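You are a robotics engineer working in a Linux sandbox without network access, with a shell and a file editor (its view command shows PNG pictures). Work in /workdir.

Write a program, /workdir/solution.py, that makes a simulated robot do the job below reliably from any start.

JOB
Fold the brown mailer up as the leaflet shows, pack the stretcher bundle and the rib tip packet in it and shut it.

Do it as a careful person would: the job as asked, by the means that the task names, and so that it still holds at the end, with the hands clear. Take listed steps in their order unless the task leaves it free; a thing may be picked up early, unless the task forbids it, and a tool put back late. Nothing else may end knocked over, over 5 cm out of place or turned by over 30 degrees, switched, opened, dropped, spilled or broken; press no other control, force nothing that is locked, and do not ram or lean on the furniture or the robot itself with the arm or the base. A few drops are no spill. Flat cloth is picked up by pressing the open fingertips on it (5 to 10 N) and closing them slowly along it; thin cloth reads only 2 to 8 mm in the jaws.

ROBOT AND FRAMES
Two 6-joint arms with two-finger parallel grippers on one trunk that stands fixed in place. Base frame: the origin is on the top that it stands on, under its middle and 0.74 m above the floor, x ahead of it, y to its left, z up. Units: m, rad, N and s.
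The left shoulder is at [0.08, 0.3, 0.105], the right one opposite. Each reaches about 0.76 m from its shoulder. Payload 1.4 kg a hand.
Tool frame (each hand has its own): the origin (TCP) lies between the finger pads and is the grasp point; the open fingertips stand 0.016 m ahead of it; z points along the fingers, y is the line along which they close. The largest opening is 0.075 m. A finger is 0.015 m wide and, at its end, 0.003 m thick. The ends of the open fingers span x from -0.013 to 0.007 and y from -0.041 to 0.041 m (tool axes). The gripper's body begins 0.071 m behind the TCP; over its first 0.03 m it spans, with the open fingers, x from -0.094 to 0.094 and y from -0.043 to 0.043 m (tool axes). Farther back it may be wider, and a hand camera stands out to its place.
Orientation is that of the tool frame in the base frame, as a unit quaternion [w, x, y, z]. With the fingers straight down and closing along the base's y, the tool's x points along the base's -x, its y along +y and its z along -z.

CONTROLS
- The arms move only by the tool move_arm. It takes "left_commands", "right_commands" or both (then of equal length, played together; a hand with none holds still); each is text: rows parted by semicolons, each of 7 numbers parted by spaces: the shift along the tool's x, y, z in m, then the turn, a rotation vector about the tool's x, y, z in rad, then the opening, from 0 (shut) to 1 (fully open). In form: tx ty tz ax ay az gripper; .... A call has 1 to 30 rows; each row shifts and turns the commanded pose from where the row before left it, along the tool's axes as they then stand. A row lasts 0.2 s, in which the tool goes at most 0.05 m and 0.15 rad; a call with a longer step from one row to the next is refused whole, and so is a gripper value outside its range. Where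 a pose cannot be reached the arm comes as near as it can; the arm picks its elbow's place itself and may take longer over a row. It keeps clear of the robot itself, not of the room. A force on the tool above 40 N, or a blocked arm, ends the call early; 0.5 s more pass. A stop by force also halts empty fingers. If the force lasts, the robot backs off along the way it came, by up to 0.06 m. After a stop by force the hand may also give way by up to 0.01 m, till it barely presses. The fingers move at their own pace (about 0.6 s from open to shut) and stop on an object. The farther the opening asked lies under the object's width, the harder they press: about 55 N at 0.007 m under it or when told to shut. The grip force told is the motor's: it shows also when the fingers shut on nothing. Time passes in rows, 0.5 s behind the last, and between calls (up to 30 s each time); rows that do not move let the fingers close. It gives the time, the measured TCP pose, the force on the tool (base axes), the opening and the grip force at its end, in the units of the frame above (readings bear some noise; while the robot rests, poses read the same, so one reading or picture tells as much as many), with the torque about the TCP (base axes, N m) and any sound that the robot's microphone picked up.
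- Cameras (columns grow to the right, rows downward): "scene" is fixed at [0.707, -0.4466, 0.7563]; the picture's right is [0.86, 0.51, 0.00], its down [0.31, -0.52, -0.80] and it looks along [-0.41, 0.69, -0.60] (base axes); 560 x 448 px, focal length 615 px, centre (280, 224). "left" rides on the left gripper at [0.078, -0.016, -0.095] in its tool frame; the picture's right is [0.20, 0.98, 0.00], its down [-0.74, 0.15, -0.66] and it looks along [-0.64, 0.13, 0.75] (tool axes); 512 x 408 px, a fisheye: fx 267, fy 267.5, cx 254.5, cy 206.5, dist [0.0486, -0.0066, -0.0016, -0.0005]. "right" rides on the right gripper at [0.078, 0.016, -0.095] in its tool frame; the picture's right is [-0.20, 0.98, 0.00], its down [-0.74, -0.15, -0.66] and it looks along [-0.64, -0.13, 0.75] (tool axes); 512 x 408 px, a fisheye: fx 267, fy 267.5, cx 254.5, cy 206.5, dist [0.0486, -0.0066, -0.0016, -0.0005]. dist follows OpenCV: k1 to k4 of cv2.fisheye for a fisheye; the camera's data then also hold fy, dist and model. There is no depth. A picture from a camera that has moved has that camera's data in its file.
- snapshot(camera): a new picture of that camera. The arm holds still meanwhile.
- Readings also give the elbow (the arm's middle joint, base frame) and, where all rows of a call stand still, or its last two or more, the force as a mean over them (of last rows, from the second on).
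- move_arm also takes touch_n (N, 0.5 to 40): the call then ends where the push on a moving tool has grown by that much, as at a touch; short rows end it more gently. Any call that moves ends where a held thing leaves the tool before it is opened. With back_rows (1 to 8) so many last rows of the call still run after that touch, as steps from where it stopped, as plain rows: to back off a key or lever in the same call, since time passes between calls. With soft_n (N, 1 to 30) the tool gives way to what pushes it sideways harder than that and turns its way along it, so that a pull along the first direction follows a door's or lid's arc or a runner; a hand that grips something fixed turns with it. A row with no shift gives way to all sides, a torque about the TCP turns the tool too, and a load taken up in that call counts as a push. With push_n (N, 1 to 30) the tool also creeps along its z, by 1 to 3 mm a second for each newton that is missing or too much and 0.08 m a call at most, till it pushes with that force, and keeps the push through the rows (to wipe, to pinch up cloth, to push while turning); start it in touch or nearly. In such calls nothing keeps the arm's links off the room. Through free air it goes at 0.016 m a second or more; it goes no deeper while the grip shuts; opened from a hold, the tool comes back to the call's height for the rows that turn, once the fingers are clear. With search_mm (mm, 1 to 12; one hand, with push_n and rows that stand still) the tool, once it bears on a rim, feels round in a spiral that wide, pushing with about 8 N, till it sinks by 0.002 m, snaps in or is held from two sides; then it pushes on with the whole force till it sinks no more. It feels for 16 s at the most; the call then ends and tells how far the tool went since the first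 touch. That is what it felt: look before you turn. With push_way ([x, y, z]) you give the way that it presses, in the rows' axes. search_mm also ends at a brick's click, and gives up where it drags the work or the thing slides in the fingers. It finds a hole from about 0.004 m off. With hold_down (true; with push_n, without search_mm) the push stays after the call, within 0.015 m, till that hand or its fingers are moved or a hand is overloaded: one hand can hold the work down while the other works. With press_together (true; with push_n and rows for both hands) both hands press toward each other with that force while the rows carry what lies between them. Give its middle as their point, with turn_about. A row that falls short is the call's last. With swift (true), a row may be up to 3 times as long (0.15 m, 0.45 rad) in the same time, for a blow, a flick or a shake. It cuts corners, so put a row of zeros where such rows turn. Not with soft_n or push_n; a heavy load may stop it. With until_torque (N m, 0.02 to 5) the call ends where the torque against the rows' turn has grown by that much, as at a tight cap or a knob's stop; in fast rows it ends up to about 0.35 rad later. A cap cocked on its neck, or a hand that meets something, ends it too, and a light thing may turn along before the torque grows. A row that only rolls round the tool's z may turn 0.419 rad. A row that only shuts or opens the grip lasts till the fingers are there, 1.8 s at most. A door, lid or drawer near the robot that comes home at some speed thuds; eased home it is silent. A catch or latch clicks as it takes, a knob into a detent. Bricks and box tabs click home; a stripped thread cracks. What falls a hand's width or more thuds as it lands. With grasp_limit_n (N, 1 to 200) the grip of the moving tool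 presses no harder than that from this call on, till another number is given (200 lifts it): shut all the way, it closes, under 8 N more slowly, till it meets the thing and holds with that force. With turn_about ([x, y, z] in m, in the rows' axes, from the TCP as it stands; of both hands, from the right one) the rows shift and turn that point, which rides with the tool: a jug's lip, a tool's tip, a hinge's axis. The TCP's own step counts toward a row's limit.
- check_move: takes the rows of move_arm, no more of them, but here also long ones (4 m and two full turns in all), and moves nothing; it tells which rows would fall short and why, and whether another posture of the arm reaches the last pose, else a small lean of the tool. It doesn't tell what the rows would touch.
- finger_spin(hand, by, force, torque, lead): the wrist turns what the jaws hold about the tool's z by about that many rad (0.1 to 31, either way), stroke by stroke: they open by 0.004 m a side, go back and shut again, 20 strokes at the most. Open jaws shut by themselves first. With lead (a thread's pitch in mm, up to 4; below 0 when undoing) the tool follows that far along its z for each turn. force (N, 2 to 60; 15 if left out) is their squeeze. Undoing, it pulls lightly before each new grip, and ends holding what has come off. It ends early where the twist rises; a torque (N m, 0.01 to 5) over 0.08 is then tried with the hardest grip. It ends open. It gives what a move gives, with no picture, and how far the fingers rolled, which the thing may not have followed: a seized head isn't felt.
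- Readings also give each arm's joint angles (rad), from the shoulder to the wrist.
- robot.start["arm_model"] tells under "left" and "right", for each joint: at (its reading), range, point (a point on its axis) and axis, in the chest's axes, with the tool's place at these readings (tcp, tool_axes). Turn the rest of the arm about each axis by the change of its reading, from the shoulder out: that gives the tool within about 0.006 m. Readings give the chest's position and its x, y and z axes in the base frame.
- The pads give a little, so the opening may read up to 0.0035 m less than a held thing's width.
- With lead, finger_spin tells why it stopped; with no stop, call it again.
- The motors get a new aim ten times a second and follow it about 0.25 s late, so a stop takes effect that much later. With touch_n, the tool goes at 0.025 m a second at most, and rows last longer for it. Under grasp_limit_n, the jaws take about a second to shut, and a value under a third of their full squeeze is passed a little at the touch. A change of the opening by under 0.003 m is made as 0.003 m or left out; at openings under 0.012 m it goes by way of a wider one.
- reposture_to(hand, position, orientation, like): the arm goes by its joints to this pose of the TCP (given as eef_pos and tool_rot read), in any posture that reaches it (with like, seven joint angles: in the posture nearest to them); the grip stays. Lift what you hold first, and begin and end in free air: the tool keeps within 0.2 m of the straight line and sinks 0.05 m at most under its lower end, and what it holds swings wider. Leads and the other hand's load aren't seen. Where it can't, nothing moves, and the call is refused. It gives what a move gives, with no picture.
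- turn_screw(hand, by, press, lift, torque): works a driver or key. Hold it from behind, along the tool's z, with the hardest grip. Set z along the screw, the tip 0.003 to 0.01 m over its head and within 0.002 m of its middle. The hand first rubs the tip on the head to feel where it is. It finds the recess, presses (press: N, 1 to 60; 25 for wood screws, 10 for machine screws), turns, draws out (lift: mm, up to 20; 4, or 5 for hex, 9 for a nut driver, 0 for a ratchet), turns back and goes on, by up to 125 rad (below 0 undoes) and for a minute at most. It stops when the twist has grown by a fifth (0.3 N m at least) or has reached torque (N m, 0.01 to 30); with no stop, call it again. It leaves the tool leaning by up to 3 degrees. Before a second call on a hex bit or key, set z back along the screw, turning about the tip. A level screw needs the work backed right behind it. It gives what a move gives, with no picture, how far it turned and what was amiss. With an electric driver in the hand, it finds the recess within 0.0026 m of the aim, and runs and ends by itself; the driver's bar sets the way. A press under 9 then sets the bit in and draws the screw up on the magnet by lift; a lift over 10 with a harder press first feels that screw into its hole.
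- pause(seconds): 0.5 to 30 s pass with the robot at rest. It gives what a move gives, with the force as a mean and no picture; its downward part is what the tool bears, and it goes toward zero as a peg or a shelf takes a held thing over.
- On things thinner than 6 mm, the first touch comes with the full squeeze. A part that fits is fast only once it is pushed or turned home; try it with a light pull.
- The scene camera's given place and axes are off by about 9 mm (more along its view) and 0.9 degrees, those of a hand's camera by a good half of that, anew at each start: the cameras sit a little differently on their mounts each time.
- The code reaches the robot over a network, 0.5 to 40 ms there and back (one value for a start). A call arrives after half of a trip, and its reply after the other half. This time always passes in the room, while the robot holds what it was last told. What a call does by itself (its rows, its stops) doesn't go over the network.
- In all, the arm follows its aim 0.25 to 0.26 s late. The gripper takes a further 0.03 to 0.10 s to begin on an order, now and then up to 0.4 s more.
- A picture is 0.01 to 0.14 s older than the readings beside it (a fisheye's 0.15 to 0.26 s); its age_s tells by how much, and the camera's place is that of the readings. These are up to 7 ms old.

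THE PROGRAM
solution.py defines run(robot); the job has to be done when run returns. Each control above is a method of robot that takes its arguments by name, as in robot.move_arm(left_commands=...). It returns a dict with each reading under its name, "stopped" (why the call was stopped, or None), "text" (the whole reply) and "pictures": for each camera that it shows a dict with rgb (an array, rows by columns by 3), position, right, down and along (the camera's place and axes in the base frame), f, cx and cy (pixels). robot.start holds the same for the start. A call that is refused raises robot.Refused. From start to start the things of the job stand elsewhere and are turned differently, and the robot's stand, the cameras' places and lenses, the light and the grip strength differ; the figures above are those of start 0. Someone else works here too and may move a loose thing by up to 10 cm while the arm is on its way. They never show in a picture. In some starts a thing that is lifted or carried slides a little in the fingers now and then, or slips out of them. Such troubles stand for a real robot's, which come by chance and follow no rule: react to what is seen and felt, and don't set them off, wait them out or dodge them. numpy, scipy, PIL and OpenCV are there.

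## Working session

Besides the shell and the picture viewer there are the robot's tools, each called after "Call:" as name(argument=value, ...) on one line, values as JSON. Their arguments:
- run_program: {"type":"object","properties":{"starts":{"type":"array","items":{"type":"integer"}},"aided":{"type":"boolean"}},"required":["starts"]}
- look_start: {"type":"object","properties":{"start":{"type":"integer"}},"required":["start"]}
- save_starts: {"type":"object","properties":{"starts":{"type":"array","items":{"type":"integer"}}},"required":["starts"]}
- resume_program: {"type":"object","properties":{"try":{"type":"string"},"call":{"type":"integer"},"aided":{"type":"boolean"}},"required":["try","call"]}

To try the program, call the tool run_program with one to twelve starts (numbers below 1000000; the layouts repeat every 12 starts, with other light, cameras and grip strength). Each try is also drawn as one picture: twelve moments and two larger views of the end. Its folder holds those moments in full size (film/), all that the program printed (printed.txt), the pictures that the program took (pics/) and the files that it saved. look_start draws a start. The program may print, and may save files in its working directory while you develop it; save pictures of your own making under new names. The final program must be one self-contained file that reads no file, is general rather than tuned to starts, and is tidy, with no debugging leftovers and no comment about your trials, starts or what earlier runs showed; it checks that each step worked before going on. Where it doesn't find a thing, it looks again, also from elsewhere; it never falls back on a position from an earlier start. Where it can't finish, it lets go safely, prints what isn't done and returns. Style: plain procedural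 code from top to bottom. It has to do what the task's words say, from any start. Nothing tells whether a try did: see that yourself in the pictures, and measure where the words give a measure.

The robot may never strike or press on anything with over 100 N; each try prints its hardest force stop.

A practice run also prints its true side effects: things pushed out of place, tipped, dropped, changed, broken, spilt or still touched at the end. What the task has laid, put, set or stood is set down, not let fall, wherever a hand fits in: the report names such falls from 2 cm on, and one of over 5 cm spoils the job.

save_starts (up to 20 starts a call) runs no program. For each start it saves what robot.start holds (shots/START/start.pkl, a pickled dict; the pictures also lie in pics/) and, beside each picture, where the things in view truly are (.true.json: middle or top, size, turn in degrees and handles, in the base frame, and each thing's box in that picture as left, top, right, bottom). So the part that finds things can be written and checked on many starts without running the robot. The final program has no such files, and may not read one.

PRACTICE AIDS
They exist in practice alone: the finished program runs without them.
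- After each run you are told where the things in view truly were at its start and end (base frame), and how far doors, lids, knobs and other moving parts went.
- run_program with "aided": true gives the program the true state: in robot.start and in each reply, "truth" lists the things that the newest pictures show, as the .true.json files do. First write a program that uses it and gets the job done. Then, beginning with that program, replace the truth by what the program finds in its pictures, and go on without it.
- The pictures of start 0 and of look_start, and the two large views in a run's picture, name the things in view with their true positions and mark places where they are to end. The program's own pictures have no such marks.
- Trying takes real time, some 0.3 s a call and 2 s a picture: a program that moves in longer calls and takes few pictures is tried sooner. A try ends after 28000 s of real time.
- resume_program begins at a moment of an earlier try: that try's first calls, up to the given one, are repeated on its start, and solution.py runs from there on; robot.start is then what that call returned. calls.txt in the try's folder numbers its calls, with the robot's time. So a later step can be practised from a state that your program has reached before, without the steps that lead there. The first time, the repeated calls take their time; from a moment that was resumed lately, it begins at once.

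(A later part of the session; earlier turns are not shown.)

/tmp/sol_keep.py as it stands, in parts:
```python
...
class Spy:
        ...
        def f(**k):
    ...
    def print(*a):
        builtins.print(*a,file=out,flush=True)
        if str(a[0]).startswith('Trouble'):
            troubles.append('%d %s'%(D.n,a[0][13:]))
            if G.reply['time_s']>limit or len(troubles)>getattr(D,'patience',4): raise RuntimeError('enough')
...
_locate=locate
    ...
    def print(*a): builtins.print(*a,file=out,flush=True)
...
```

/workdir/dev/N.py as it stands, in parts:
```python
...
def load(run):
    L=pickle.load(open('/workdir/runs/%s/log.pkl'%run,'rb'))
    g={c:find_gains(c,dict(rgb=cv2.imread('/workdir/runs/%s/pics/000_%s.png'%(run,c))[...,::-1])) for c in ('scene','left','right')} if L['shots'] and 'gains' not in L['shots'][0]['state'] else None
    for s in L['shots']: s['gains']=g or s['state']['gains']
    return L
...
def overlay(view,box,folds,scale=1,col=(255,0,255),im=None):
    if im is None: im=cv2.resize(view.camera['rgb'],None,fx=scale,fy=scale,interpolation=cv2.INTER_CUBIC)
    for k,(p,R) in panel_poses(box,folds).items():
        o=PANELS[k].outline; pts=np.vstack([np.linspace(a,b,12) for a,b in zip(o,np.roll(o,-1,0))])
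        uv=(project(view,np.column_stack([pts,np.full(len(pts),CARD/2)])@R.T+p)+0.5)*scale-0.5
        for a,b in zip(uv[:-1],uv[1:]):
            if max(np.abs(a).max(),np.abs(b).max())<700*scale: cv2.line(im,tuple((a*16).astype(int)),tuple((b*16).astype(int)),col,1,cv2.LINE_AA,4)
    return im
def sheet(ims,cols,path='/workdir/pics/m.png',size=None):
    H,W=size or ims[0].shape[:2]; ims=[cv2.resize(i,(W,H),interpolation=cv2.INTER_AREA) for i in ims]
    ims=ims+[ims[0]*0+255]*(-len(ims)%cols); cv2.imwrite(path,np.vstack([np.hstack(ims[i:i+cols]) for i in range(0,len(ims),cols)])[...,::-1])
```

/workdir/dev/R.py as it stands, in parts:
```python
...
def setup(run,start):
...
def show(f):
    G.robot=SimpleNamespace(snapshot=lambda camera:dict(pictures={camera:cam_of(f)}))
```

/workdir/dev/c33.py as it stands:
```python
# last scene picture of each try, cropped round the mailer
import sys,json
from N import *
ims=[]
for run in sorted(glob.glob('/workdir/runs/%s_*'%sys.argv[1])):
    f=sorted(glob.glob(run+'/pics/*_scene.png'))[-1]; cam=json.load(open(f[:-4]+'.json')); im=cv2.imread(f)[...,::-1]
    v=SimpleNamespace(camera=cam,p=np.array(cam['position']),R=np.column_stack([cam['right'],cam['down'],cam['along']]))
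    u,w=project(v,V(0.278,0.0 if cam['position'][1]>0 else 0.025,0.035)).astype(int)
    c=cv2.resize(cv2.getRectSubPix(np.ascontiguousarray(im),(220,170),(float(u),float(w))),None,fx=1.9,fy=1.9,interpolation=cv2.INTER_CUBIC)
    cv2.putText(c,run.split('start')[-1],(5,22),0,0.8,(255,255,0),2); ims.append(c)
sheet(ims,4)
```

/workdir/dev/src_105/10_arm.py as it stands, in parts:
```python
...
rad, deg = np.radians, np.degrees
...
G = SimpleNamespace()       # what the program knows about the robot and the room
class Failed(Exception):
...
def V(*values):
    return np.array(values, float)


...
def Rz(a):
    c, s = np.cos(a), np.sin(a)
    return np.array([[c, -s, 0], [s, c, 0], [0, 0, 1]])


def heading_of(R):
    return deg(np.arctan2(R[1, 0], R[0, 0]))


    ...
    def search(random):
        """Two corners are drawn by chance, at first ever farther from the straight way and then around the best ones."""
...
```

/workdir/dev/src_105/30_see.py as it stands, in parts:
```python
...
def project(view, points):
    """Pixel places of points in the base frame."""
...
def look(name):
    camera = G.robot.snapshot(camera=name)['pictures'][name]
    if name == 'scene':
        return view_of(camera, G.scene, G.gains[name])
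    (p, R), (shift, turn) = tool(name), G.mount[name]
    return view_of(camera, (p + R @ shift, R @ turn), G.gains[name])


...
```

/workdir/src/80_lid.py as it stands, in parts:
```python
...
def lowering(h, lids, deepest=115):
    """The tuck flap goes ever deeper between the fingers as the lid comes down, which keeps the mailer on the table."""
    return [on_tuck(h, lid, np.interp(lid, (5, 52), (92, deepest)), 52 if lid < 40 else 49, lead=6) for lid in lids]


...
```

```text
truly, parts that move: brown mailer right front ear turns from 90 (shut) to 0 (open) degrees: -0 at the start, -27.8 to 172 on the way, 89.5 at the end; brown mailer right wall top turns from 90 (shut) to 0 (open) degrees: 0 at the start, 0 to 99.5 on the way, 81.4 at the end; brown mailer right inner wall turns from 90 (shut) to 0 (open) degrees: 0 at the start, 0 to 111.7 on the way, 97.9 at the end; brown mailer right outer wall turns from 90 (shut) to 0 (open) degrees: -0 at the start, -1 to 90.4 on the way, 89.6 at the end; brown mailer front wall turns from 90 (shut) to 0 (open) degrees: 0 at the start, -3.1 to 148.1 on the way, 89.2 at the end; brown mailer right back ear turns from 90 (shut) to 0 (open) degrees: 0 at the start, -3.1 to 172 on the way, 89.5 at the end; brown mailer back wall turns from 90 (shut) to 0 (open) degrees: -0 at the start, -0.2 to 143.8 on the way, 91.2 at the end; brown mailer right lid wing turns from 90 (shut) to 0 (open) degrees: 0 at the start, 0 to 172 on the way, 89.1 at the end
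The mailer is folded, packed and shut.

start 286: the program ran to its end; ended at 928 s after 395 calls; force stops 0; side effects: none; picture: runs/112_start286/film.png
truly, at the start (base frame, m): brown mailer middle [0.238, -0.134, 0.002], turned 110.0 degrees; stretcher bundle middle [0.125, 0.153, 0.018], turned -172.0 degrees; brown mailer inside top [0.234, -0.135, 0.003], turned 110.0 degrees; rib tip packet middle [0.267, 0.168, 0.019], turned 99.0 degrees; brown mailer left front ear middle [0.359, -0.219, 0.002], turned to -0.0 degrees (shut 90.0, open 0.0); brown mailer left inner wall middle [0.307, -0.323, 0.002], turned to 0.0 degrees (shut 90.0, open 0.0); brown mailer left wall top middle [0.295, -0.291, 0.002], turned to 0.0 degrees (shut 90.0, open 0.0); brown mailer left outer wall middle [0.283, -0.258, 0.002], turned to -0.0 degrees (shut 90.0, open 0.0); brown mailer left back ear middle [0.201, -0.276, 0.002], turned to 0.0 degrees (shut 90.0, open 0.0); brown mailer front wall middle [0.318, -0.104, 0.002], turned to 0.0 degrees (shut 90.0, open 0.0); goods board middle [0.17, 0.158, 0.005], turned 96.0 degrees; brown mailer back wall middle [0.157, -0.163, 0.002], turned to -0.0 degrees (shut 90.0, open 0.0); brown mailer left lid wing middle [0.117, -0.298, 0.002], turned to 0.0 degrees (shut 90.0, open 0.0); brown mailer right front ear middle [0.275, 0.009, 0.002], turned to -0.0 degrees (shut 90.0, open 0.0); brown mailer right inner wall middle [0.169, 0.056, 0.002], turned to 0.0 degrees (shut 90.0, open 0.0); brown mailer lid middle [0.079, -0.192, 0.002], turned to -0.0 degrees (shut 90.0, open 0.0)
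truly, at the end (base frame, m): brown mailer middle [0.274, -0.025, 0.002], turned 89.0 degrees; stretcher bundle middle [0.296, -0.03, 0.012], turned 87.0 degrees; red rosette middle [0.115, 0.575, 0.021], turned 90.0 degrees; square blue handle middle [0.115, 0.635, 0.037], turned 90.0 degrees; peg board middle [0.05, 0.605, 0.02], turned 90.0 degrees; top notch middle [0.05, 0.635, 0.016], turned 90.0 degrees; goods board middle [0.17, 0.158, 0.005], turned 96.0 degrees; yellow tip cup middle [0.115, 0.875, 0.018], turned 90.0 degrees; red cloth middle [-0.193, -0.645, 0.021], its own corners [[-0.143, -0.751, 0.015], [-0.197, -0.682, 0.001], [-0.126, -0.496, 0.001], [-0.231, -0.697, 0.001]], 27% lying open; brown mailer left wall top middle [0.272, -0.123, 0.065], turned to 82.1 degrees (shut 90.0, open 0.0); brown mailer left outer wall middle [0.271, -0.126, 0.033], turned to 89.6 degrees (shut 90.0, open 0.0); brown mailer left lid wing middle [0.271, -0.115, 0.039], turned to 89.1 degrees (shut 90.0, open 0.0)
truly, parts that move: brown mailer left front ear turns from 90 (shut) to 0 (open) degrees: -0 at the start, -27.8 to 172 on the way, 89.5 at the end; brown mailer left inner wall turns from 90 (shut) to 0 (open) degrees: 0 at the start, 0 to 109.8 on the way, 97.1 at the end; brown mailer left wall top turns from 90 (shut) to 0 (open) degrees: 0 at the start, 0 to 99.4 on the way, 82.1 at the end; brown mailer left outer wall turns from 90 (shut) to 0 (open) degrees: -0 at the start, -0.8 to 90.4 on the way, 89.6 at the end; brown mailer left back ear turns from 90 (shut) to 0 (open) degrees: 0 at the start, -3.8 to 172 on the way, 89.5 at the end; brown mailer front wall turns from 90 (shut) to 0 (open) degrees: 0 at the start, -2.8 to 148.2 on the way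, 89.2 at the end; brown mailer back wall turns from 90 (shut) to 0 (open) degrees: -0 at the start, -0.3 to 143.3 on the way, 91.2 at the end; brown mailer left lid wing turns from 90 (shut) to 0 (open) degrees: 0 at the start, 0 to 172 on the way, 89.1 at the end
The mailer is folded, packed and shut.

start 287: the program ran to its end; ended at 841 s after 367 calls; force stops 0; side effects: none; picture: runs/112_start287/film.png
truly, at the start (base frame, m): brown mailer middle [0.242, 0.194, 0.002], turned 78.0 degrees; stretcher bundle middle [0.154, 0.603, 0.018], turned 115.0 degrees; brown mailer inside top [0.238, 0.195, 0.003], turned 78.0 degrees; rib tip packet middle [0.21, 0.471, 0.019], turned 26.0 degrees; goods board middle [0.172, 0.561, 0.005], turned 23.0 degrees; white tray middle [-0.195, 0.615, 0.015], turned 90.0 degrees; buffer spring middle [0.05, 0.975, 0.022], turned 90.0 degrees; short shaft middle [-0.015, 0.975, 0.097], turned 90.0 degrees; red rosette middle [0.115, 0.975, 0.021], turned 90.0 degrees; brown mailer right lid wing middle [0.1, 0.34, 0.002], turned to 0.0 degrees (shut 90.0, open 0.0); brown mailer right inner wall middle [0.285, 0.391, 0.002], turned to 0.0 degrees (shut 90.0, open 0.0); peg board middle [0.05, 1.005, 0.02], turned 90.0 degrees; brown mailer right back ear middle [0.186, 0.33, 0.002], turned to 0.0 degrees (shut 90.0, open 0.0); brown mailer left inner wall middle [0.199, -0.003, 0.002], turned to 0.0 degrees (shut 90.0, open 0.0); brown mailer right wall top middle [0.278, 0.357, 0.002], turned to 0.0 degrees (shut 90.0, open 0.0); square blue handle middle [0.115, 1.035, 0.037], turned 90.0 degrees
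truly, at the end (base frame, m): brown mailer middle [0.28, 0.029, 0.002], turned 88.0 degrees; stretcher bundle middle [0.301, 0.027, 0.012], turned -92.0 degrees; rib tip packet middle [0.256, 0.05, 0.013], turned -93.0 degrees; goods board middle [0.172, 0.562, 0.005], turned 23.0 degrees; brown mailer right wall top middle [0.283, 0.127, 0.065], turned to 83.9 degrees (shut 90.0, open 0.0); brown mailer right outer wall middle [0.283, 0.13, 0.033], turned to 89.6 degrees (shut 90.0, open 0.0); brown mailer right inner wall middle [0.283, 0.123, 0.034], turned to 95.5 degrees (shut 90.0, open 0.0); brown mailer right lid wing middle [0.282, 0.119, 0.039], turned to 89.1 degrees (shut 90.0, open 0.0)
truly, parts that move: brown mailer right lid wing turns from 90 (shut) to 0 (open) degrees: 0 at the start, 0 to 172 on the way, 89.1 at the end; brown mailer right inner wall turns from 90 (shut) to 0 (open) degrees: 0 at the start, 0 to 110.7 on the way, 95.5 at the end; brown mailer right back ear turns from 90 (shut) to 0 (open) degrees: 0 at the start, -2.8 to 172 on the way, 89.5 at the end; brown mailer left inner wall turns from 90 (shut) to 0 (open) degrees: 0 at the start, 0 to 110.8 on the way, 97.3 at the end; brown mailer right wall top turns from 90 (shut) to 0 (open) degrees: 0 at the start, 0 to 99.4 on the way, 83.9 at the end; brown mailer right outer wall turns from 90 (shut) to 0 (open) degrees: -0 at the start, -0.7 to 90.4 on the way, 89.6 at the end; brown mailer right front ear turns from 90 (shut) to 0 (open) degrees: -0 at the start, -27.2 to 172 on the way, 89.5 at the end; brown mailer back wall turns from 90 (shut) to 0 (open) degrees: -0 at the start, -0.3 to 143.5 on the way, 91.2 at the end
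The mailer is folded, packed and shut.
```

```bash
cd /workdir/dev && python3 c33.py 112 && cd .. && ls runs/112_start278/pics | grep png | tail -42 | tr '\n' ' '; tail -125 runs/112_start278/calls.txt | tr '\n' ';'
```

```text
289_left.png 291_scene.png 293_left.png 302_left.png 303_left.png 310_left.png 312_scene.png 313_scene.png 315_left.png 323_left.png 324_left.png 330_left.png 333_scene.png 335_left.png 340_right.png 353_scene.png 355_right.png 359_scene.png 361_left.png 367_scene.png 372_left.png 376_scene.png 378_right.png 384_scene.png 386_scene.png 390_scene.png 392_right.png 401_scene.png 408_scene.png 424_scene.png 427_scene.png 429_right.png 433_scene.png 449_scene.png 452_scene.png 454_right.png 458_scene.png 470_scene.png 473_scene.png 475_right.png 479_scene.png 491_scene.png 334 729.5 s move_arm;335 734.2 s move_arm;336 740.5 s move_arm;337 740.6 s snapshot;338 743.1 s move_arm;339 744.0 s move_arm;340 747.4 s move_arm;341 747.4 s snapshot;342 751.1 s move_arm;343 751.1 s snapshot;344 753.0 s move_arm;345 756.4 s move_arm;346 757.9 s move_arm;347 760.5 s move_arm;348 763.7 s move_arm;349 763.7 s snapshot;350 766.7 s move_arm;351 766.7 s snapshot;352 769.2 s move_arm;353 770.5 s move_arm;354 776.6 s move_arm;355 776.6 s snapshot;356 782.6 s move_arm;357 782.7 s snapshot;358 786.6 s move_arm;359 787.8 s move_arm;360 789.1 s move_arm;361 790.4 s move_arm;362 791.8 s move_arm;363 793.1 s move_arm;364 794.4 s move_arm;365 795.8 s move_arm;366 795.8 s snapshot;367 798.6 s move_arm;368 799.9 s move_arm;369 801.3 s move_arm;370 802.4 s move_arm;371 803.3 s move_arm;372 804.1 s move_arm;373 804.1 s snapshot;374 808.5 s move_arm;375 809.8 s move_arm;376 811.1 s move_arm;377 812.4 s move_arm;378 813.3 s move_arm;379 814.4 s move_arm;380 816.2 s move_arm;381 817.9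 s move_arm;382 819.6 s move_arm;383 820.9 s move_arm;384 821.6 s move_arm;385 822.4 s move_arm;386 823.2 s move_arm;387 826.5 s move_arm;388 833.7 s move_arm;389 833.8 s snapshot;390 836.2 s reposture_to;391 836.9 s reposture_to;392 836.9 s snapshot;393 844.8 s move_arm;394 844.9 s snapshot;395 850.9 s move_arm;396 852.0 s move_arm;397 853.3 s move_arm;398 853.4 s snapshot;399 856.2 s move_arm;400 857.5 s move_arm;401 858.9 s move_arm;402 860.0 s move_arm;403 860.9 s move_arm;404 862.1 s move_arm;405 863.8 s move_arm;406 865.5 s move_arm;407 867.4 s move_arm;408 868.6 s move_arm;409 869.3 s move_arm;410 870.1 s move_arm;411 870.8 s move_arm;412 874.1 s move_arm;413 879.2 s move_arm;414 879.2 s snapshot;415 881.4 s reposture_to;416 882.1 s reposture_to;417 882.1 s snapshot;418 887.7 s move_arm;419 887.8 s snapshot;420 893.9 s move_arm;421 895.0 s move_arm;422 896.3 s move_arm;423 896.3 s snapshot;424 899.6 s move_arm;425 901.9 s move_arm;426 903.6 s move_arm;427 905.4 s move_arm;428 907.1 s move_arm;429 908.4 s move_arm;430 909.1 s move_arm;431 909.8 s move_arm;432 910.5 s move_arm;433 914.1 s move_arm;434 919.7 s move_arm;435 919.7 s snapshot;436 921.9 s reposture_to;437 922.6 s reposture_to;438 922.6 s snapshot;439 928.5 s move_arm;440 928.5 s snapshot;441 935.4 s move_arm;442 936.6 s move_arm;443 937.9 s move_arm;444 937.9 s snapshot;445 941.2 s move_arm;446 943.5 s move_arm;447 945.3 s move_arm;448 947.0 s move_arm;449 948.7 s move_arm;450 950.0 s move_arm;451 950.7 s move_arm;452 951.4 s move_arm;453 952.3 s move_arm;454 955.8 s move_arm;455 962.4 s move_arm;456 962.4 s snapshot;457 964.9 s reposture_to;458 965.7 s reposture_to;
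```

View /workdir/pics/m.png

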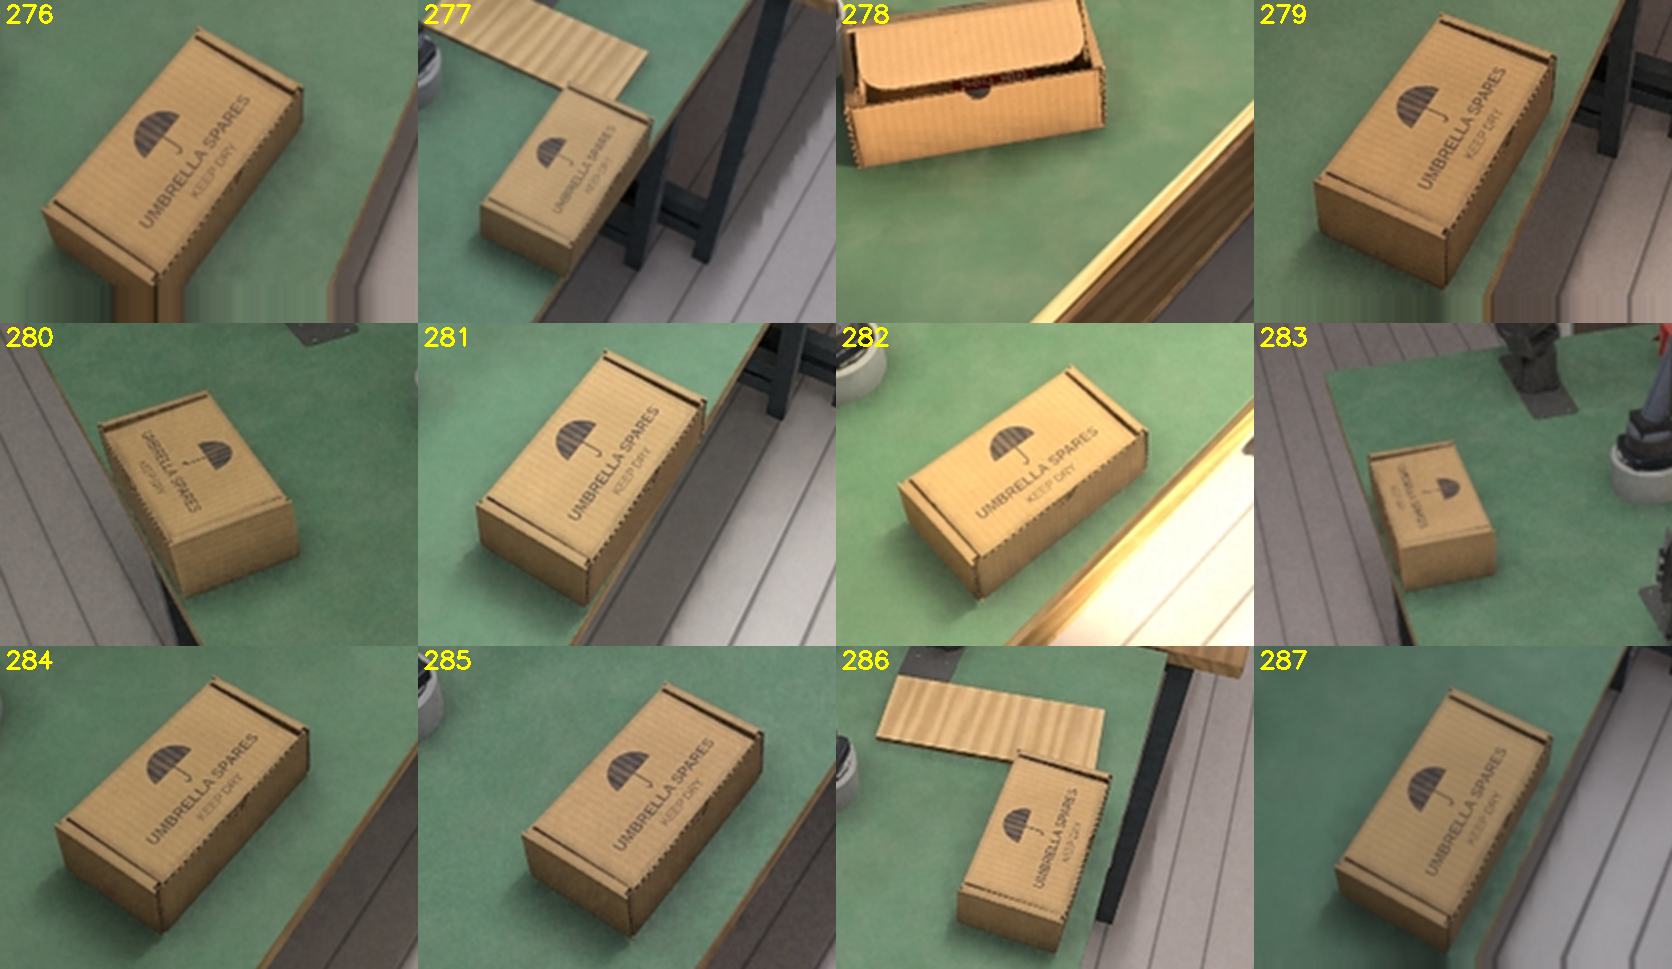

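```bash
cd /workdir && python3 - <<'E'
import cv2,numpy as np,json
def crop(f):
    im=cv2.imread(f)
    if 'scene' in f:
        c=json.load(open(f[:-4]+'.json')); R=np.column_stack([c['right'],c['down'],c['along']]); x,y,z=(np.array([0.25,0.03,0.07])-c['position'])@R
        im=cv2.getRectSubPix(im,(300,240),(float(c['cx']+c['f']*x/z),float(c['cy']+c['f']*y/z)))
    im=cv2.resize(im,(560,448),interpolation=cv2.INTER_CUBIC); cv2.putText(im,f.split('/')[-1][:-4],(5,22),0,0.8,(0,255,255),2); return im
fs=['runs/112_start278/pics/%s.png'%n for n in('390_scene','392_right','401_scene','408_scene','424_scene','433_scene','449_scene','458_scene','470_scene')]
ims=[crop(f) for f in fs]
cv2.imwrite('pics/m.png',np.vstack([np.hstack(ims[i:i+3]) for i in(0,3,6)]))
E
ls runs/112_start278/film; cat dev/c35.py | head -30
```

```text
00_0s.png
01_94s.png
02_155s.png
03_349s.png
04_471s.png
05_565s.png
06_661s.png
07_764s.png
08_804s.png
09_879s.png
10_920s.png
11_966s.png
# state of the pinch while the lid comes down
import sys,os,re
from N import *
for pat in sys.argv[1:]:
  for d in sorted(glob.glob('/workdir/runs/%s*'%pat)):
    if not os.path.exists(d+'/log.pkl'): continue
    L=pickle.load(open(d+'/log.pkl','rb')); txt=open(d+'/log.txt').read()
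    m=re.search(r'^(\d+) arc .*\| ([lr]) tip',txt,re.M)
    if not m: continue
    n=int(m[1]); h={'l':'left','r':'right'}[m[2]]
    out=[]
    for e in L['log']:
        if n<=e['n']<n+11:
            T=e['truth']; out.append('%2.0f/%3.0f/%3.1f'%(T[tname('lid')]['now'],T[tname('tuck')]['now'],e['r'][h+'_gripper_force']))
    print(os.path.basename(d)[:12].ljust(12),' '.join(out),flush=True)
```

View /workdir/pics/m.png

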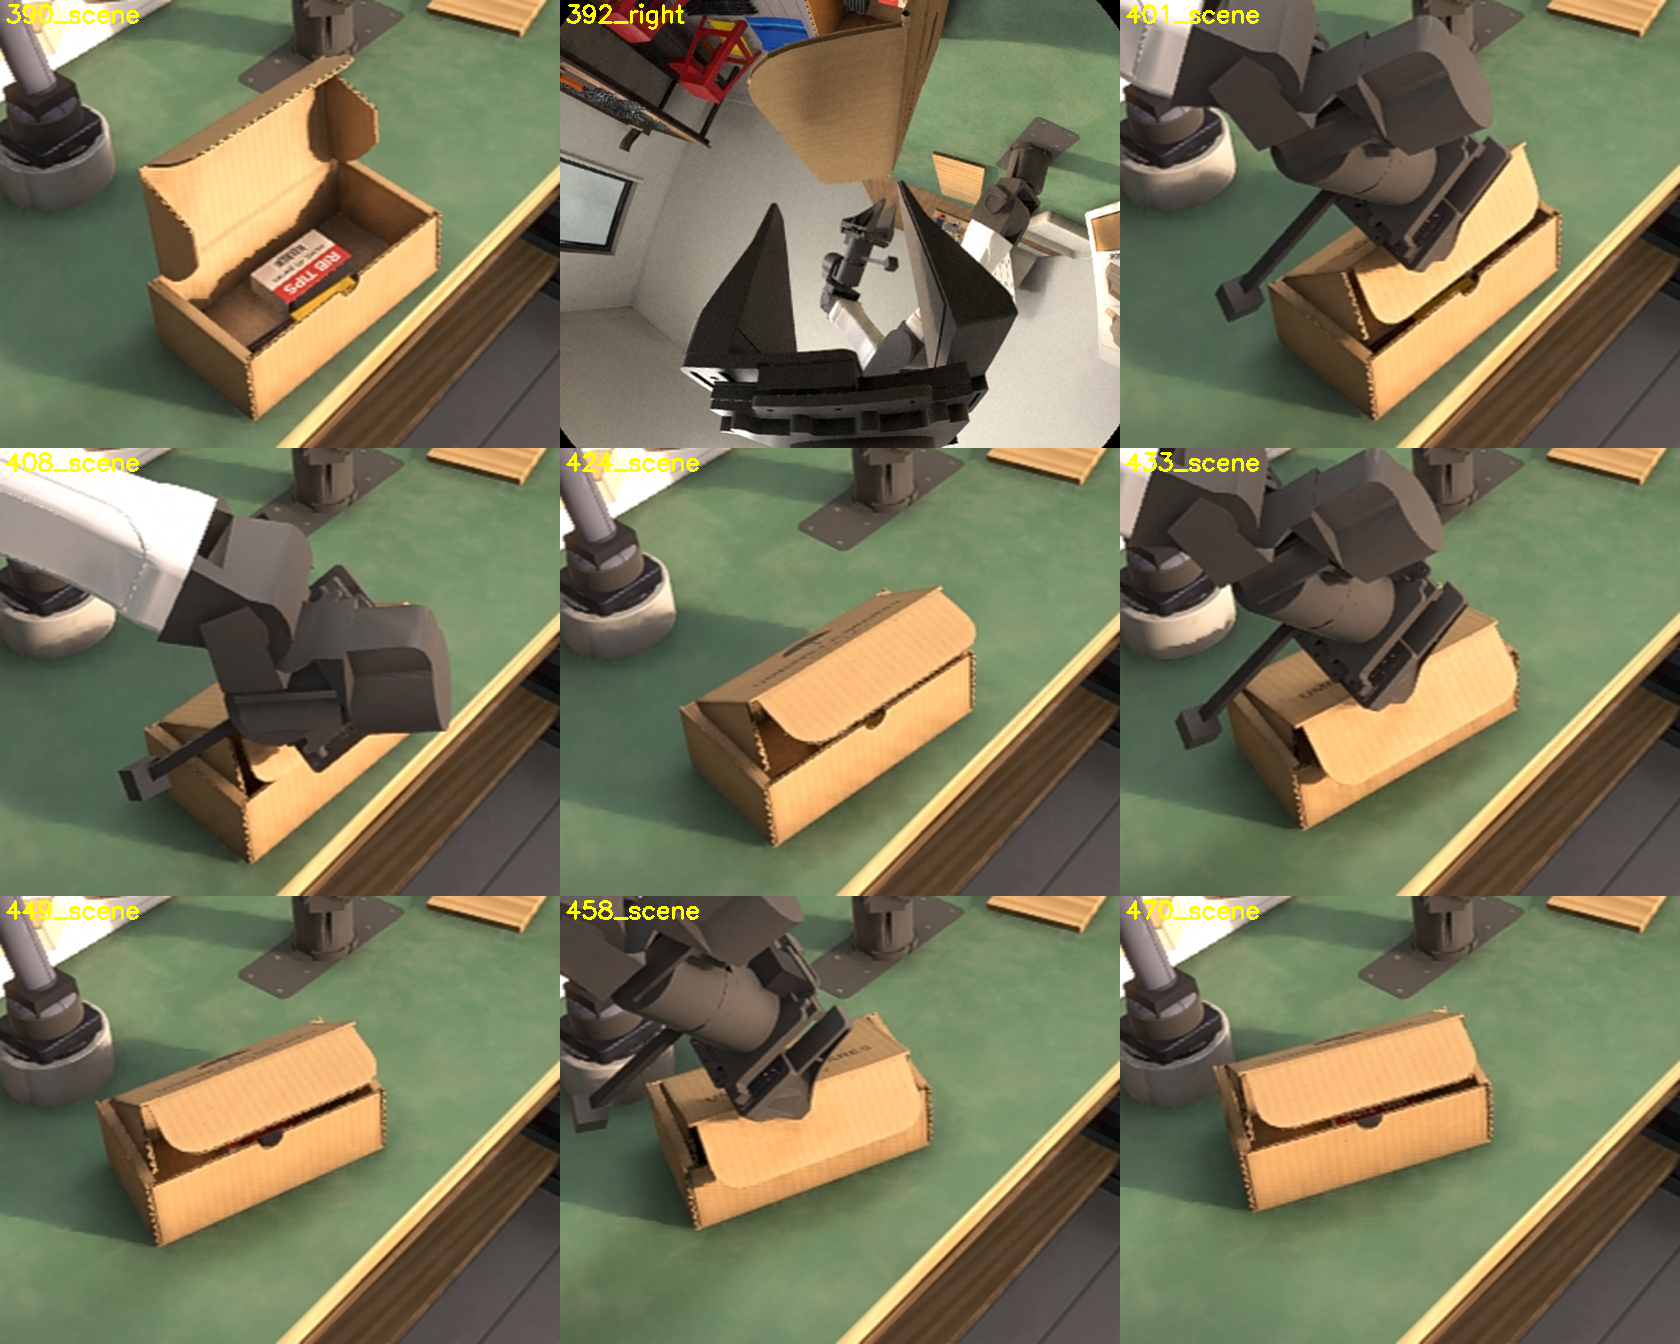

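```bash
cd /workdir/dev && python3 c35.py 110 101 100 106 104_ 095_start97 2>&1 | cut -c1-170; cd .. ; python3 - <<'E'
import cv2,numpy as np,json,glob,re
def crop(f,t):
    im=cv2.imread(f)
    c=json.load(open(f[:-4]+'.json')); R=np.column_stack([c['right'],c['down'],c['along']]); x,y,z=(np.array([0.28,0.0,0.07])-c['position'])@R
    im=cv2.getRectSubPix(im,(190,150),(float(c['cx']+c['f']*x/z),float(c['cy']+c['f']*y/z)))
    im=cv2.resize(im,(570,450),interpolation=cv2.INTER_CUBIC); cv2.putText(im,t,(5,22),0,0.8,(0,255,255),2); return im
ims=[crop('runs/112_start278/pics/%d_scene.png'%n,'278 %d'%n) for n in (401,408)]
for r in ('111_start266','112_start282','112_start276','112_start284'):
    fs=sorted(glob.glob('runs/%s/pics/*.png'%r)); k=max(i for i,f in enumerate(fs) if 'scene' not in f)
    print(r,[f.split('/')[-1] for f in fs[k:]]); ims.append(crop(fs[k+1],r))
cv2.imwrite('pics/m.png',np.vstack([np.hstack(ims[i:i+3]) for i in(0,3)]))
E
for d in runs/111_* runs/112_* runs/105_*; do python3 - $d <<'E'
import sys,glob
fs=sorted(glob.glob(sys.argv[1]+'/pics/*.png')); k=max(i for i,f in enumerate(fs) if 'scene' not in f)
n=[int(f.split('/')[-1][:3]) for f in fs[k:]]
print(sys.argv[1][5:],[b-a for a,b in zip(n,n[1:])],end=' | ')
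E
done
```

```text
110_start223  5/ 88/0.4 10/ 99/1.0 16/100/0.9 22/102/1.2 28/104/2.0 34/111/0.2 40/112/1.8 46/120/2.9 48/120/2.2 54/120/3.1
110_start231  6/ 86/0.3  9/ 97/0.6 14/100/0.6 18/105/0.2 24/107/1.7 31/108/2.2 37/109/1.9 42/117/0.8 44/119/0.9 51/119/2.4
110_start238  5/ 89/0.4  8/104/0.2 13/105/0.4 16/112/1.3 22/114/1.8 28/114/0.9 36/115/2.4 40/125/1.3 41/124/1.8 48/125/2.0
110_start243  5/ 84/0.3  8/ 97/0.7 12/101/0.6 16/108/0.7 22/109/1.8 29/109/1.8 36/112/1.5 41/119/2.5 43/120/2.6 50/120/3.0
110_start252  6/ 80/0.8 10/ 91/0.5 16/ 92/0.8 22/ 93/2.1 29/ 95/1.9 35/100/0.8 42/101/1.9 49/106/2.7 52/106/2.8 57/105/2.2
110_start254  6/ 86/0.5 10/ 97/0.1 16/ 98/1.1 22/100/0.9 28/103/0.9 35/104/1.9 42/107/1.1 47/112/1.7 49/111/2.7 57/111/2.9
110_start256  6/ 82/0.1  9/ 98/1.0 12/102/0.8 15/109/0.9 21/111/0.7 28/112/2.1 35/113/2.1 42/117/2.1 44/118/3.0 51/119/2.3
110_start258  6/ 88/0.8 11/ 98/0.7 16/100/0.9 22/102/0.6 28/105/0.2 35/107/0.9 41/109/1.0 46/116/1.5 50/118/2.9 57/117/3.0
110_start260  5/ 87/0.4  9/ 99/0.3 14/103/0.4 16/109/0.5 23/112/1.9 29/112/2.0 36/113/1.5 44/116/2.1 46/116/2.4 53/116/3.3
110_start261  4/ 94/0.6  5/110/2.0 10/110/0.3 15/112/0.5 20/114/1.2 27/115/1.9 35/117/1.1 40/123/1.6 43/124/2.4 50/124/3.1
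110_start65   8/ 80/0.5 12/ 96/0.5 17/100/0.5 22/103/0.4 29/104/1.4 36/106/1.2 42/108/1.7 48/114/2.8 51/114/2.8 58/114/2.8
110_start97   6/ 89/0.1  9/103/0.5 12/109/0.1 14/116/0.8 18/119/1.0 26/121/1.1 33/122/1.6 39/126/2.1 45/126/2.8 50/126/3.9
101_start221  8/ 80/0.9 11/ 95/0.6 16/101/0.8 22/104/0.9 29/106/1.4 36/108/1.1 42/111/1.6 49/116/1.8 51/116/3.1 57/116/2.4
101_start228  4/ 89/0.6  9/100/0.3 14/101/1.0 18/107/0.4 25/108/0.9 31/110/1.2 38/111/1.8 46/116/2.4 48/116/2.5 54/116/2.5
101_start229  6/ 82/0.0 12/ 91/0.8 15/ 97/1.1 21/100/0.6 27/104/0.7 34/106/1.8 40/108/1.6 47/113/1.5 49/112/3.4 55/112/2.9
101_start230  6/ 84/0.9 10/ 99/0.4 15/104/0.3 16/110/0.6 24/112/1.4 31/115/1.5 37/115/1.9 44/120/2.4 46/120/3.3 53/120/3.5
101_start231  7/ 86/0.7 17/ 94/0.7 21/ 95/0.7 28/ 99/1.2 32/105/0.9 35/113/0.5 41/116/0.7 45/125/2.3 50/124/3.2 56/124/3.5
101_start232  6/ 84/0.3  9/ 97/0.8 14/100/1.3 20/104/0.9 26/107/1.4 32/109/0.7 39/111/0.8 45/117/2.2 48/117/3.3 54/117/2.9
101_start233  7/ 83/0.4  9/101/0.5 16/102/1.0 22/104/0.6 30/107/1.3 34/111/1.6 39/114/1.0 45/121/2.1 47/120/3.0 54/121/2.8
101_start234  6/ 81/0.0 11/ 93/0.7 15/ 96/0.1 21/100/0.6 28/102/0.7 34/104/1.3 41/106/1.0 46/112/1.6 49/112/3.0 55/112/2.8
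101_start235  7/ 80/0.7 11/ 93/1.1 16/ 96/0.2 22/ 98/0.7 29/102/1.5 36/104/1.5 42/106/1.2 49/112/2.4 52/112/2.6 58/112/3.4
101_start236  6/ 86/0.4  9/100/0.8 14/103/0.4 18/108/1.4 25/110/1.3 32/112/1.6 38/112/2.3 45/117/2.3 48/117/2.7 54/117/2.3
101_start237  7/ 83/0.6 10/100/0.7 14/101/0.7 19/104/0.0 26/107/0.7 32/110/1.1 39/112/0.9 43/123/2.0 46/122/3.0 52/122/2.9
101_start238  6/ 86/0.6 10/101/0.1 11/110/0.3 11/116/0.5 13/123/1.5 10/123/2.5  5/118/45.9 10/118/17.6 15/119/14.0 20/120/7.0
100_start216  6/ 83/0.3 11/ 92/1.2 16/ 96/1.0 23/ 99/0.9 29/100/1.8 35/102/1.9 42/105/1.2 49/110/2.6 51/109/2.8 58/108/2.9
100_start217  6/ 84/1.2 10/ 94/1.1 16/ 96/0.9 23/ 99/1.3 29/101/1.8 36/103/1.6 42/105/1.4 47/112/2.2 50/112/2.9 56/112/2.6
100_start218  5/ 89/0.7  9/101/0.5 14/104/0.2 20/106/0.8 26/107/1.8 33/110/1.4 39/111/1.6 46/116/2.3 49/116/3.6 57/116/3.1
100_start219  6/ 86/0.6 11/ 96/0.6 15/101/0.4 20/105/0.5 27/107/1.1 33/109/1.0 40/111/1.2 46/116/1.7 49/115/2.2 55/115/2.5
100_start220  6/ 86/0.5 10/ 98/0.9 15/101/0.1 21/105/1.0 28/107/1.5 34/108/1.1 41/111/1.8 47/119/2.0 50/118/2.9 56/118/3.4
100_start222  6/ 82/0.1 11/ 93/1.3 17/ 94/1.3 23/ 99/1.2 30/100/1.7 36/101/1.1 42/104/1.5 49/109/2.2 52/109/3.3 57/109/2.4
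100_start223  7/ 84/0.2 11/100/0.7 14/106/1.1 16/114/0.9 22/118/0.7 27/123/1.2 32/125/1.0 39/130/2.5 41/131/1.4 48/131/2.6
100_start224  5/ 92/0.2  9/102/0.9 14/104/0.9 18/108/1.0 24/109/1.1 31/111/1.9 38/112/1.5 45/117/1.5 48/117/2.9 55/117/2.8
100_start225  6/ 85/0.3 10/ 98/0.6 12/104/0.4 15/111/0.2 21/114/0.7 28/116/1.0 35/118/1.1 42/122/2.3 44/122/2.8 50/122/3.1
100_start226  5/ 90/0.6 10/ 99/0.5 15/102/1.2 21/104/1.3 28/105/0.9 34/106/1.5 40/108/1.3 48/116/2.7 49/116/2.6 56/116/2.7
100_start227  6/ 81/0.0 10/ 94/1.1 15/ 97/0.8 22/101/0.9 29/103/1.3 35/106/1.3 42/108/1.3 48/114/1.8 50/113/2.5 56/113/2.4
106_start243  8/ 83/1.1 16/ 92/0.9 24/ 94/1.5 30/ 98/1.1 49/ 90/1.5 53/ 90/0.5 55/ 86/0.6 59/ 80/0.6 72/ 74/1.0 71/ 73/0.1
104_start238  6/ 87/0.3 15/ 90/1.0 23/ 89/0.9 29/ 88/1.2 35/ 88/1.5 41/ 88/1.7 48/ 88/1.2 55/ 92/1.4 63/ 90/2.2 65/ 88/1.0
095_start97  12/ 77/0.9 22/ 82/0.7 27/ 82/1.2 34/ 81/0.7 40/ 81/0.8 45/ 81/0.8 51/ 82/0.5 58/ 83/1.1 63/ 83/0.8 67/ 83/0.1
111_start266 ['371_right.png', '380_scene.png', '388_scene.png', '395_scene.png', '407_scene.png', '408_scene.png', '414_scene.png', '415_scene.png']
112_start282 ['370_right.png', '379_scene.png', '386_scene.png', '393_scene.png', '405_scene.png', '406_scene.png', '412_scene.png', '413_scene.png']
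112_start276 ['375_right.png', '384_scene.png', '391_scene.png', '398_scene.png', '409_scene.png', '410_scene.png', '416_scene.png', '417_scene.png']
112_start284 ['416_right.png', '425_scene.png', '440_scene.png', '441_scene.png', '448_scene.png', '449_scene.png']
111_start264 [9, 15, 1, 8, 1] | 111_start265 [9, 15, 1, 6, 1] | 111_start266 [9, 8, 7, 12, 1, 6, 1] | 111_start267 [6] | 111_start268 [9, 16, 1, 8, 1] | 111_start269 [9, 15, 1, 6, 1] | 111_start270 [9, 16, 1, 8, 1] | 111_start271 [9, 16, 1, 8, 1] | 111_start272 [1, 4, 7, 7, 7] | 111_start273 [9, 15, 1, 8, 1] | 111_start274 [9, 16, 1, 8, 1] | 111_start275 [9, 15, 1, 7, 1] | 112_start276 [9, 7, 7, 11, 1, 6, 1] | 112_start277 [9, 15, 1, 6, 1] | 112_start278 [4, 12] | 112_start279 [9, 15, 1, 6, 1] | 112_start280 [9, 16, 1, 8, 1] | 112_start281 [9, 15, 1, 6, 1] | 112_start282 [9, 7, 7, 12, 1, 6, 1] | 112_start283 [9, 16, 1, 8, 1] | 112_start284 [9, 15, 1, 7, 1] | 112_start285 [9, 16, 1, 8, 1] | 112_start286 [9, 15, 1, 8, 1] | 112_start287 [9, 15, 1, 7, 1] | 105_start240 [9, 16, 1] | 105_start241 [9, 17, 1] | 105_start242 [9, 16, 1] | 105_start243 [9, 16, 1] | 105_start244 [9, 16, 1] | 105_start245 [9, 17, 1] | 105_start246 [9, 7, 12, 1] | 105_start247 [9, 17, 1] | 105_start248 [9, 16, 1] | 105_start249 [9, 17, 1] | 105_start250 [9, 17, 1] | 105_start251 [9, 17, 1] | 
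```

View /workdir/pics/m.png

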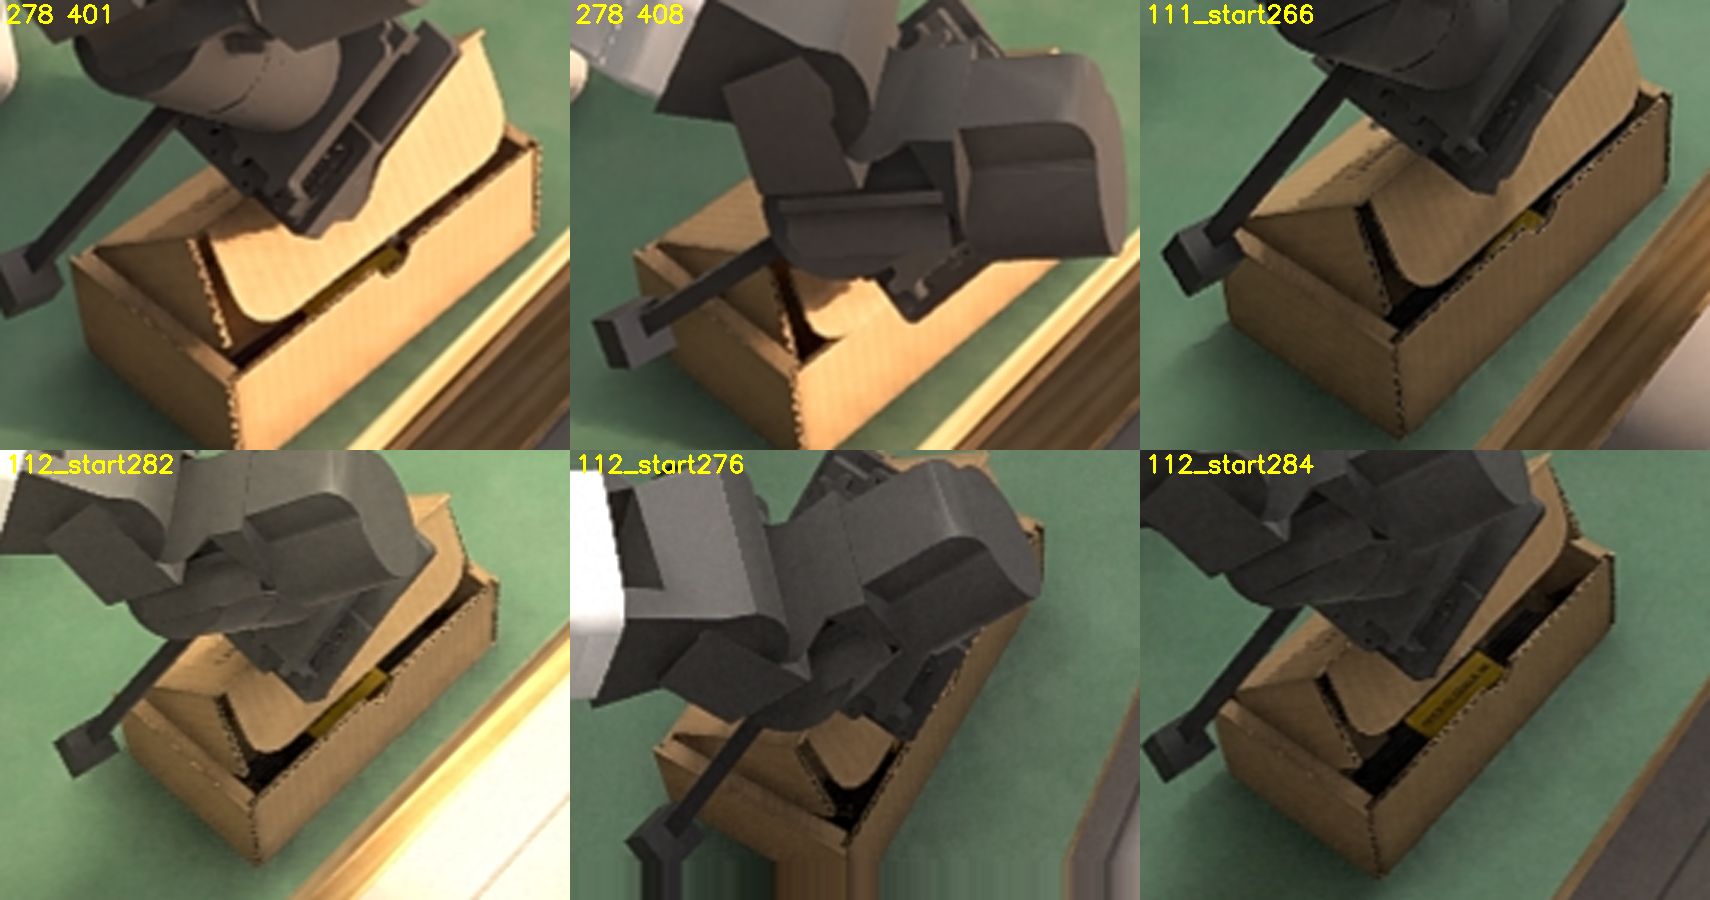

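```bash
cd /workdir/dev && python3 - <<'E'
import glob,re
for f in sorted(glob.glob('/workdir/runs/1[01]*/log.txt'))+sorted(glob.glob('/workdir/runs/09[5-9]*/log.txt')):
    t=open(f).read(); i=t.find(' arc box')
    if i<0: continue
    t=t[i:]; j=re.search(r'Trouble|== 13',t); t=t[:j.start()] if j else t
    seq=[]
    for m in re.finditer(r'follow .*? box (\d+),.*?\n   lid angle (\d+)|\d+ S (.*)',t):
        seq.append(m[2] if m[2] else 'S')
    print(f[14:26].ljust(12),' '.join(seq[6:]))
E
cat > c44.py <<'E'
from R import *
import N,multiprocessing as mp
F=dict(load('110_start260')['shots'][-2]['state']['folds'])
def one(c):
    r,start,ns=c; setup(r,start); out=[r]
    G.folds=dict(F); G.folds.update(lid=0,tuck=60,back=90,front=90); G.box=(V(0.27,0.033,0),Rz(rad(-2)))
    G.folds.update({k:v for k,v in {'left back ear':90,'right wing':89}.items()})
    fs=sorted(glob.glob('/workdir/runs/%s/pics/*_scene.png'%r)); before=[f for f in fs if int(f.split('/')[-1][:3])<ns[0]][-1]
    show(before); f=N._locate('scene',(),False); out.append('before %s %.0f'%((G.box[0]*1000).round(),heading_of(G.box[1])))
    box=G.box; ims=[]
    for n,lid in zip(ns,(42,62,62)):
        G.box=box
        a=lowering('right',[lid+3])[0]; x,y,z,w=Rotation.from_matrix(a.R).as_quat(); G.reply.update(right_eef_pos=a.p,right_tool_rot=[w,x,y,z],right_width=0.05)
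        show('/workdir/runs/%s/pics/%d_scene.png'%(r,n)); G.folds.update(lid=lid,tuck=110)
        f=N._locate('scene',('lid','tuck'),False)
        out.append(f and '%d: %s %.0f sup %d/%d lid %.0f tuck %.0f'%(n,((G.box[0]-box[0])*1000).round(),heading_of(G.box[1]),f.support,f.traced,G.folds['lid'],G.folds['tuck']))
        v=look('scene'); u,w=(project(v,box[0]+V(0,0,0.05))*3).astype(int)
        ims.append(cv2.getRectSubPix(overlay(v,box,dict(G.folds,lid=lid,tuck=110),3),(560,440),(float(u),float(w))))
    return out,ims+[ims[0]*0]*(3-len(ims))
with mp.Pool(2) as p: res=p.map(one,[('112_start278',(0.21,0.158,59),(401,408)),('111_start266',(0.21,0.158,59),(380,388,395)),('112_start282',(0.213,0.127,96),(379,386,393)),('112_start276',(0.257,0.204,52),(384,391,398))],1)
for o,_ in res: print(*o,sep='\n   ')
sheet(sum((i for _,i in res),[]),3)
E
python3 c44.py
```

```text
100_start216 65 S 70 74 74 81 88 91 91 93 S
100_start217 67 S 72 75 75 82 86 92 93 94 S
100_start218 74 75 82 84 90 91 91 S
100_start219 75 73 83 85 89 90 91 S
100_start220 76 74 82 86 90 91 91 S
100_start222 72 75 85 87 91 92 93 S
100_start223 72 74 80 81 88 89 90 S
100_start224 78 75 83 86 90 91 92 S
100_start225 74 73 74 83 87 91 92 93 S
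100_start226 76 74 82 86 91 92 92 S
100_start227 73 74 83 85 90 90 91 S
101_start221 74 73 82 85 89 90 90 S
101_start228 75 75 83 86 91 92 92 S
101_start229 75 77 81 85 92 93 94 S
101_start230 74 74 81 85 89 90 91 S
101_start231 76 74 81 85 89 90 91 S
101_start232 76 75 81 86 92 93 94 S
101_start233 75 74 82 87 89 90 91 S
101_start234 75 76 81 83 92 93 94 S
101_start235 74 74 83 86 91 92 93 S
101_start236 74 74 82 85 90 90 91 S
101_start237 76 74 83 88 91 93 93 S
101_start238 65 S 43 52 58 61 64 64 S 38 47 54 60 62 63 S
102_start238 64 S 42 50 57 60 63 63 S 40 46 53 58 60 61 S
103_start238 
104_start238 53 S 60 60 65 67 70 81 79 75 79 84 86 88 90 S
106_start243 46 S 64 60 63 67 69 82 78 76 79 80 83 85 89 S
110_start223 50 S 53 58 64 68 71 76 74 83 86 90 91 93 S S S S
110_start231 48 S 51 58 65 68 70 76 76 82 86 94 94 95 S S S S
110_start238 48 S 50 56 63 66 69 71 72 74 78 85 88 92 93 S S
110_start243 49 S 51 57 64 68 73 76 74 82 88 94 95 96 S S S S
110_start252 50 S 53 58 58 67 66 67 S 62 56 58 62 62 63 S 71 75 81 84 88 91 92 92 S S S S
110_start254 50 S 53 60 65 68 69 75 76 81 84 91 92 93 S S S S
110_start256 50 S 52 59 65 69 71 76 74 80 85 94 95 95 S S S S
110_start258 47 S 52 59 65 69 73 76 74 82 85 90 91 92 S S S S
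110_start260 49 S 52 58 65 68 71 75 74 81 86 91 92 93 S S S S
110_start261 49 S 52 59 64 68 72 76 75 82 86 92 93 94 S S S S
110_start65/ 51 S 54 60 65 69 71 76 76 83 86 91 92 92 S S S S
110_start97/ 49 S 44 54 62 69 70 74 73 83 86 91 92 94 S S S S
095_start120 76 73 80 86 89 89 90 S
095_start121 69 70 73 78 85 90 91 92 S
095_start122 72 74 83 85 89 89 90 S
095_start126 74 75 82 86 91 92 93 S
095_start127 75 73 83 86 90 91 92 S
095_start130 76 74 83 87 90 91 92 S
095_start131 64 S 72 76 76 80 83 90 91 91 S
095_start133 74 75 83 87 91 92 93 S
095_start142 72 76 83 86 91 92 93 S
095_start65/ 67 72 76 87 90 90 91 92 S
095_start70/ 76 74 81 86 91 92 92 S
095_start97/ 82 78 81 83 86 87 89 S
097_start97/ 81 79 76 79 81 84 85 90 S
098_start97/ 
setup [-8.  6.  0.] -31.4 -31.0
setup [-14.   2. -10.] 6.9 6.0
setup [-15.  14.  15.] -30.7 -31.0
setup [  2. -11.  19.] -38.2 -38.0
112_start278
   before [285.  19.  -0.] -4
   401: [0. 0. 0.] -4 sup 213/229 lid 53 tuck 106
   408: [-5.  0.  0.] -4 sup 104/111 lid 77 tuck 110
111_start266
   before [288.  21.   0.] -4
   380: [-2.  2.  0.] -5 sup 204/216 lid 53 tuck 107
   388: [-8.  2. -0.] -4 sup 125/131 lid 62 tuck 110
   395: [-19.  -3.   0.] -7 sup 86/94 lid 62 tuck 110
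112_start282
   before [276.  32.  -0.] -1
   379: [1. 0. 0.] -1 sup 184/214 lid 52 tuck 115
   386: [-9. -1.  0.] -2 sup 158/177 lid 70 tuck 111
   393: [-18.  -1.   0.] -5 sup 147/162 lid 70 tuck 111
112_start276
   before [273.  27.  -0.] -4
   384: [ 0. -0.  0.] -4 sup 109/116 lid 52 tuck 110
   391: [-10.  -0.   0.] -5 sup 144/155 lid 69 tuck 111
   398: [-27.  -4.   0.] -9 sup 149/155 lid 69 tuck 110
```

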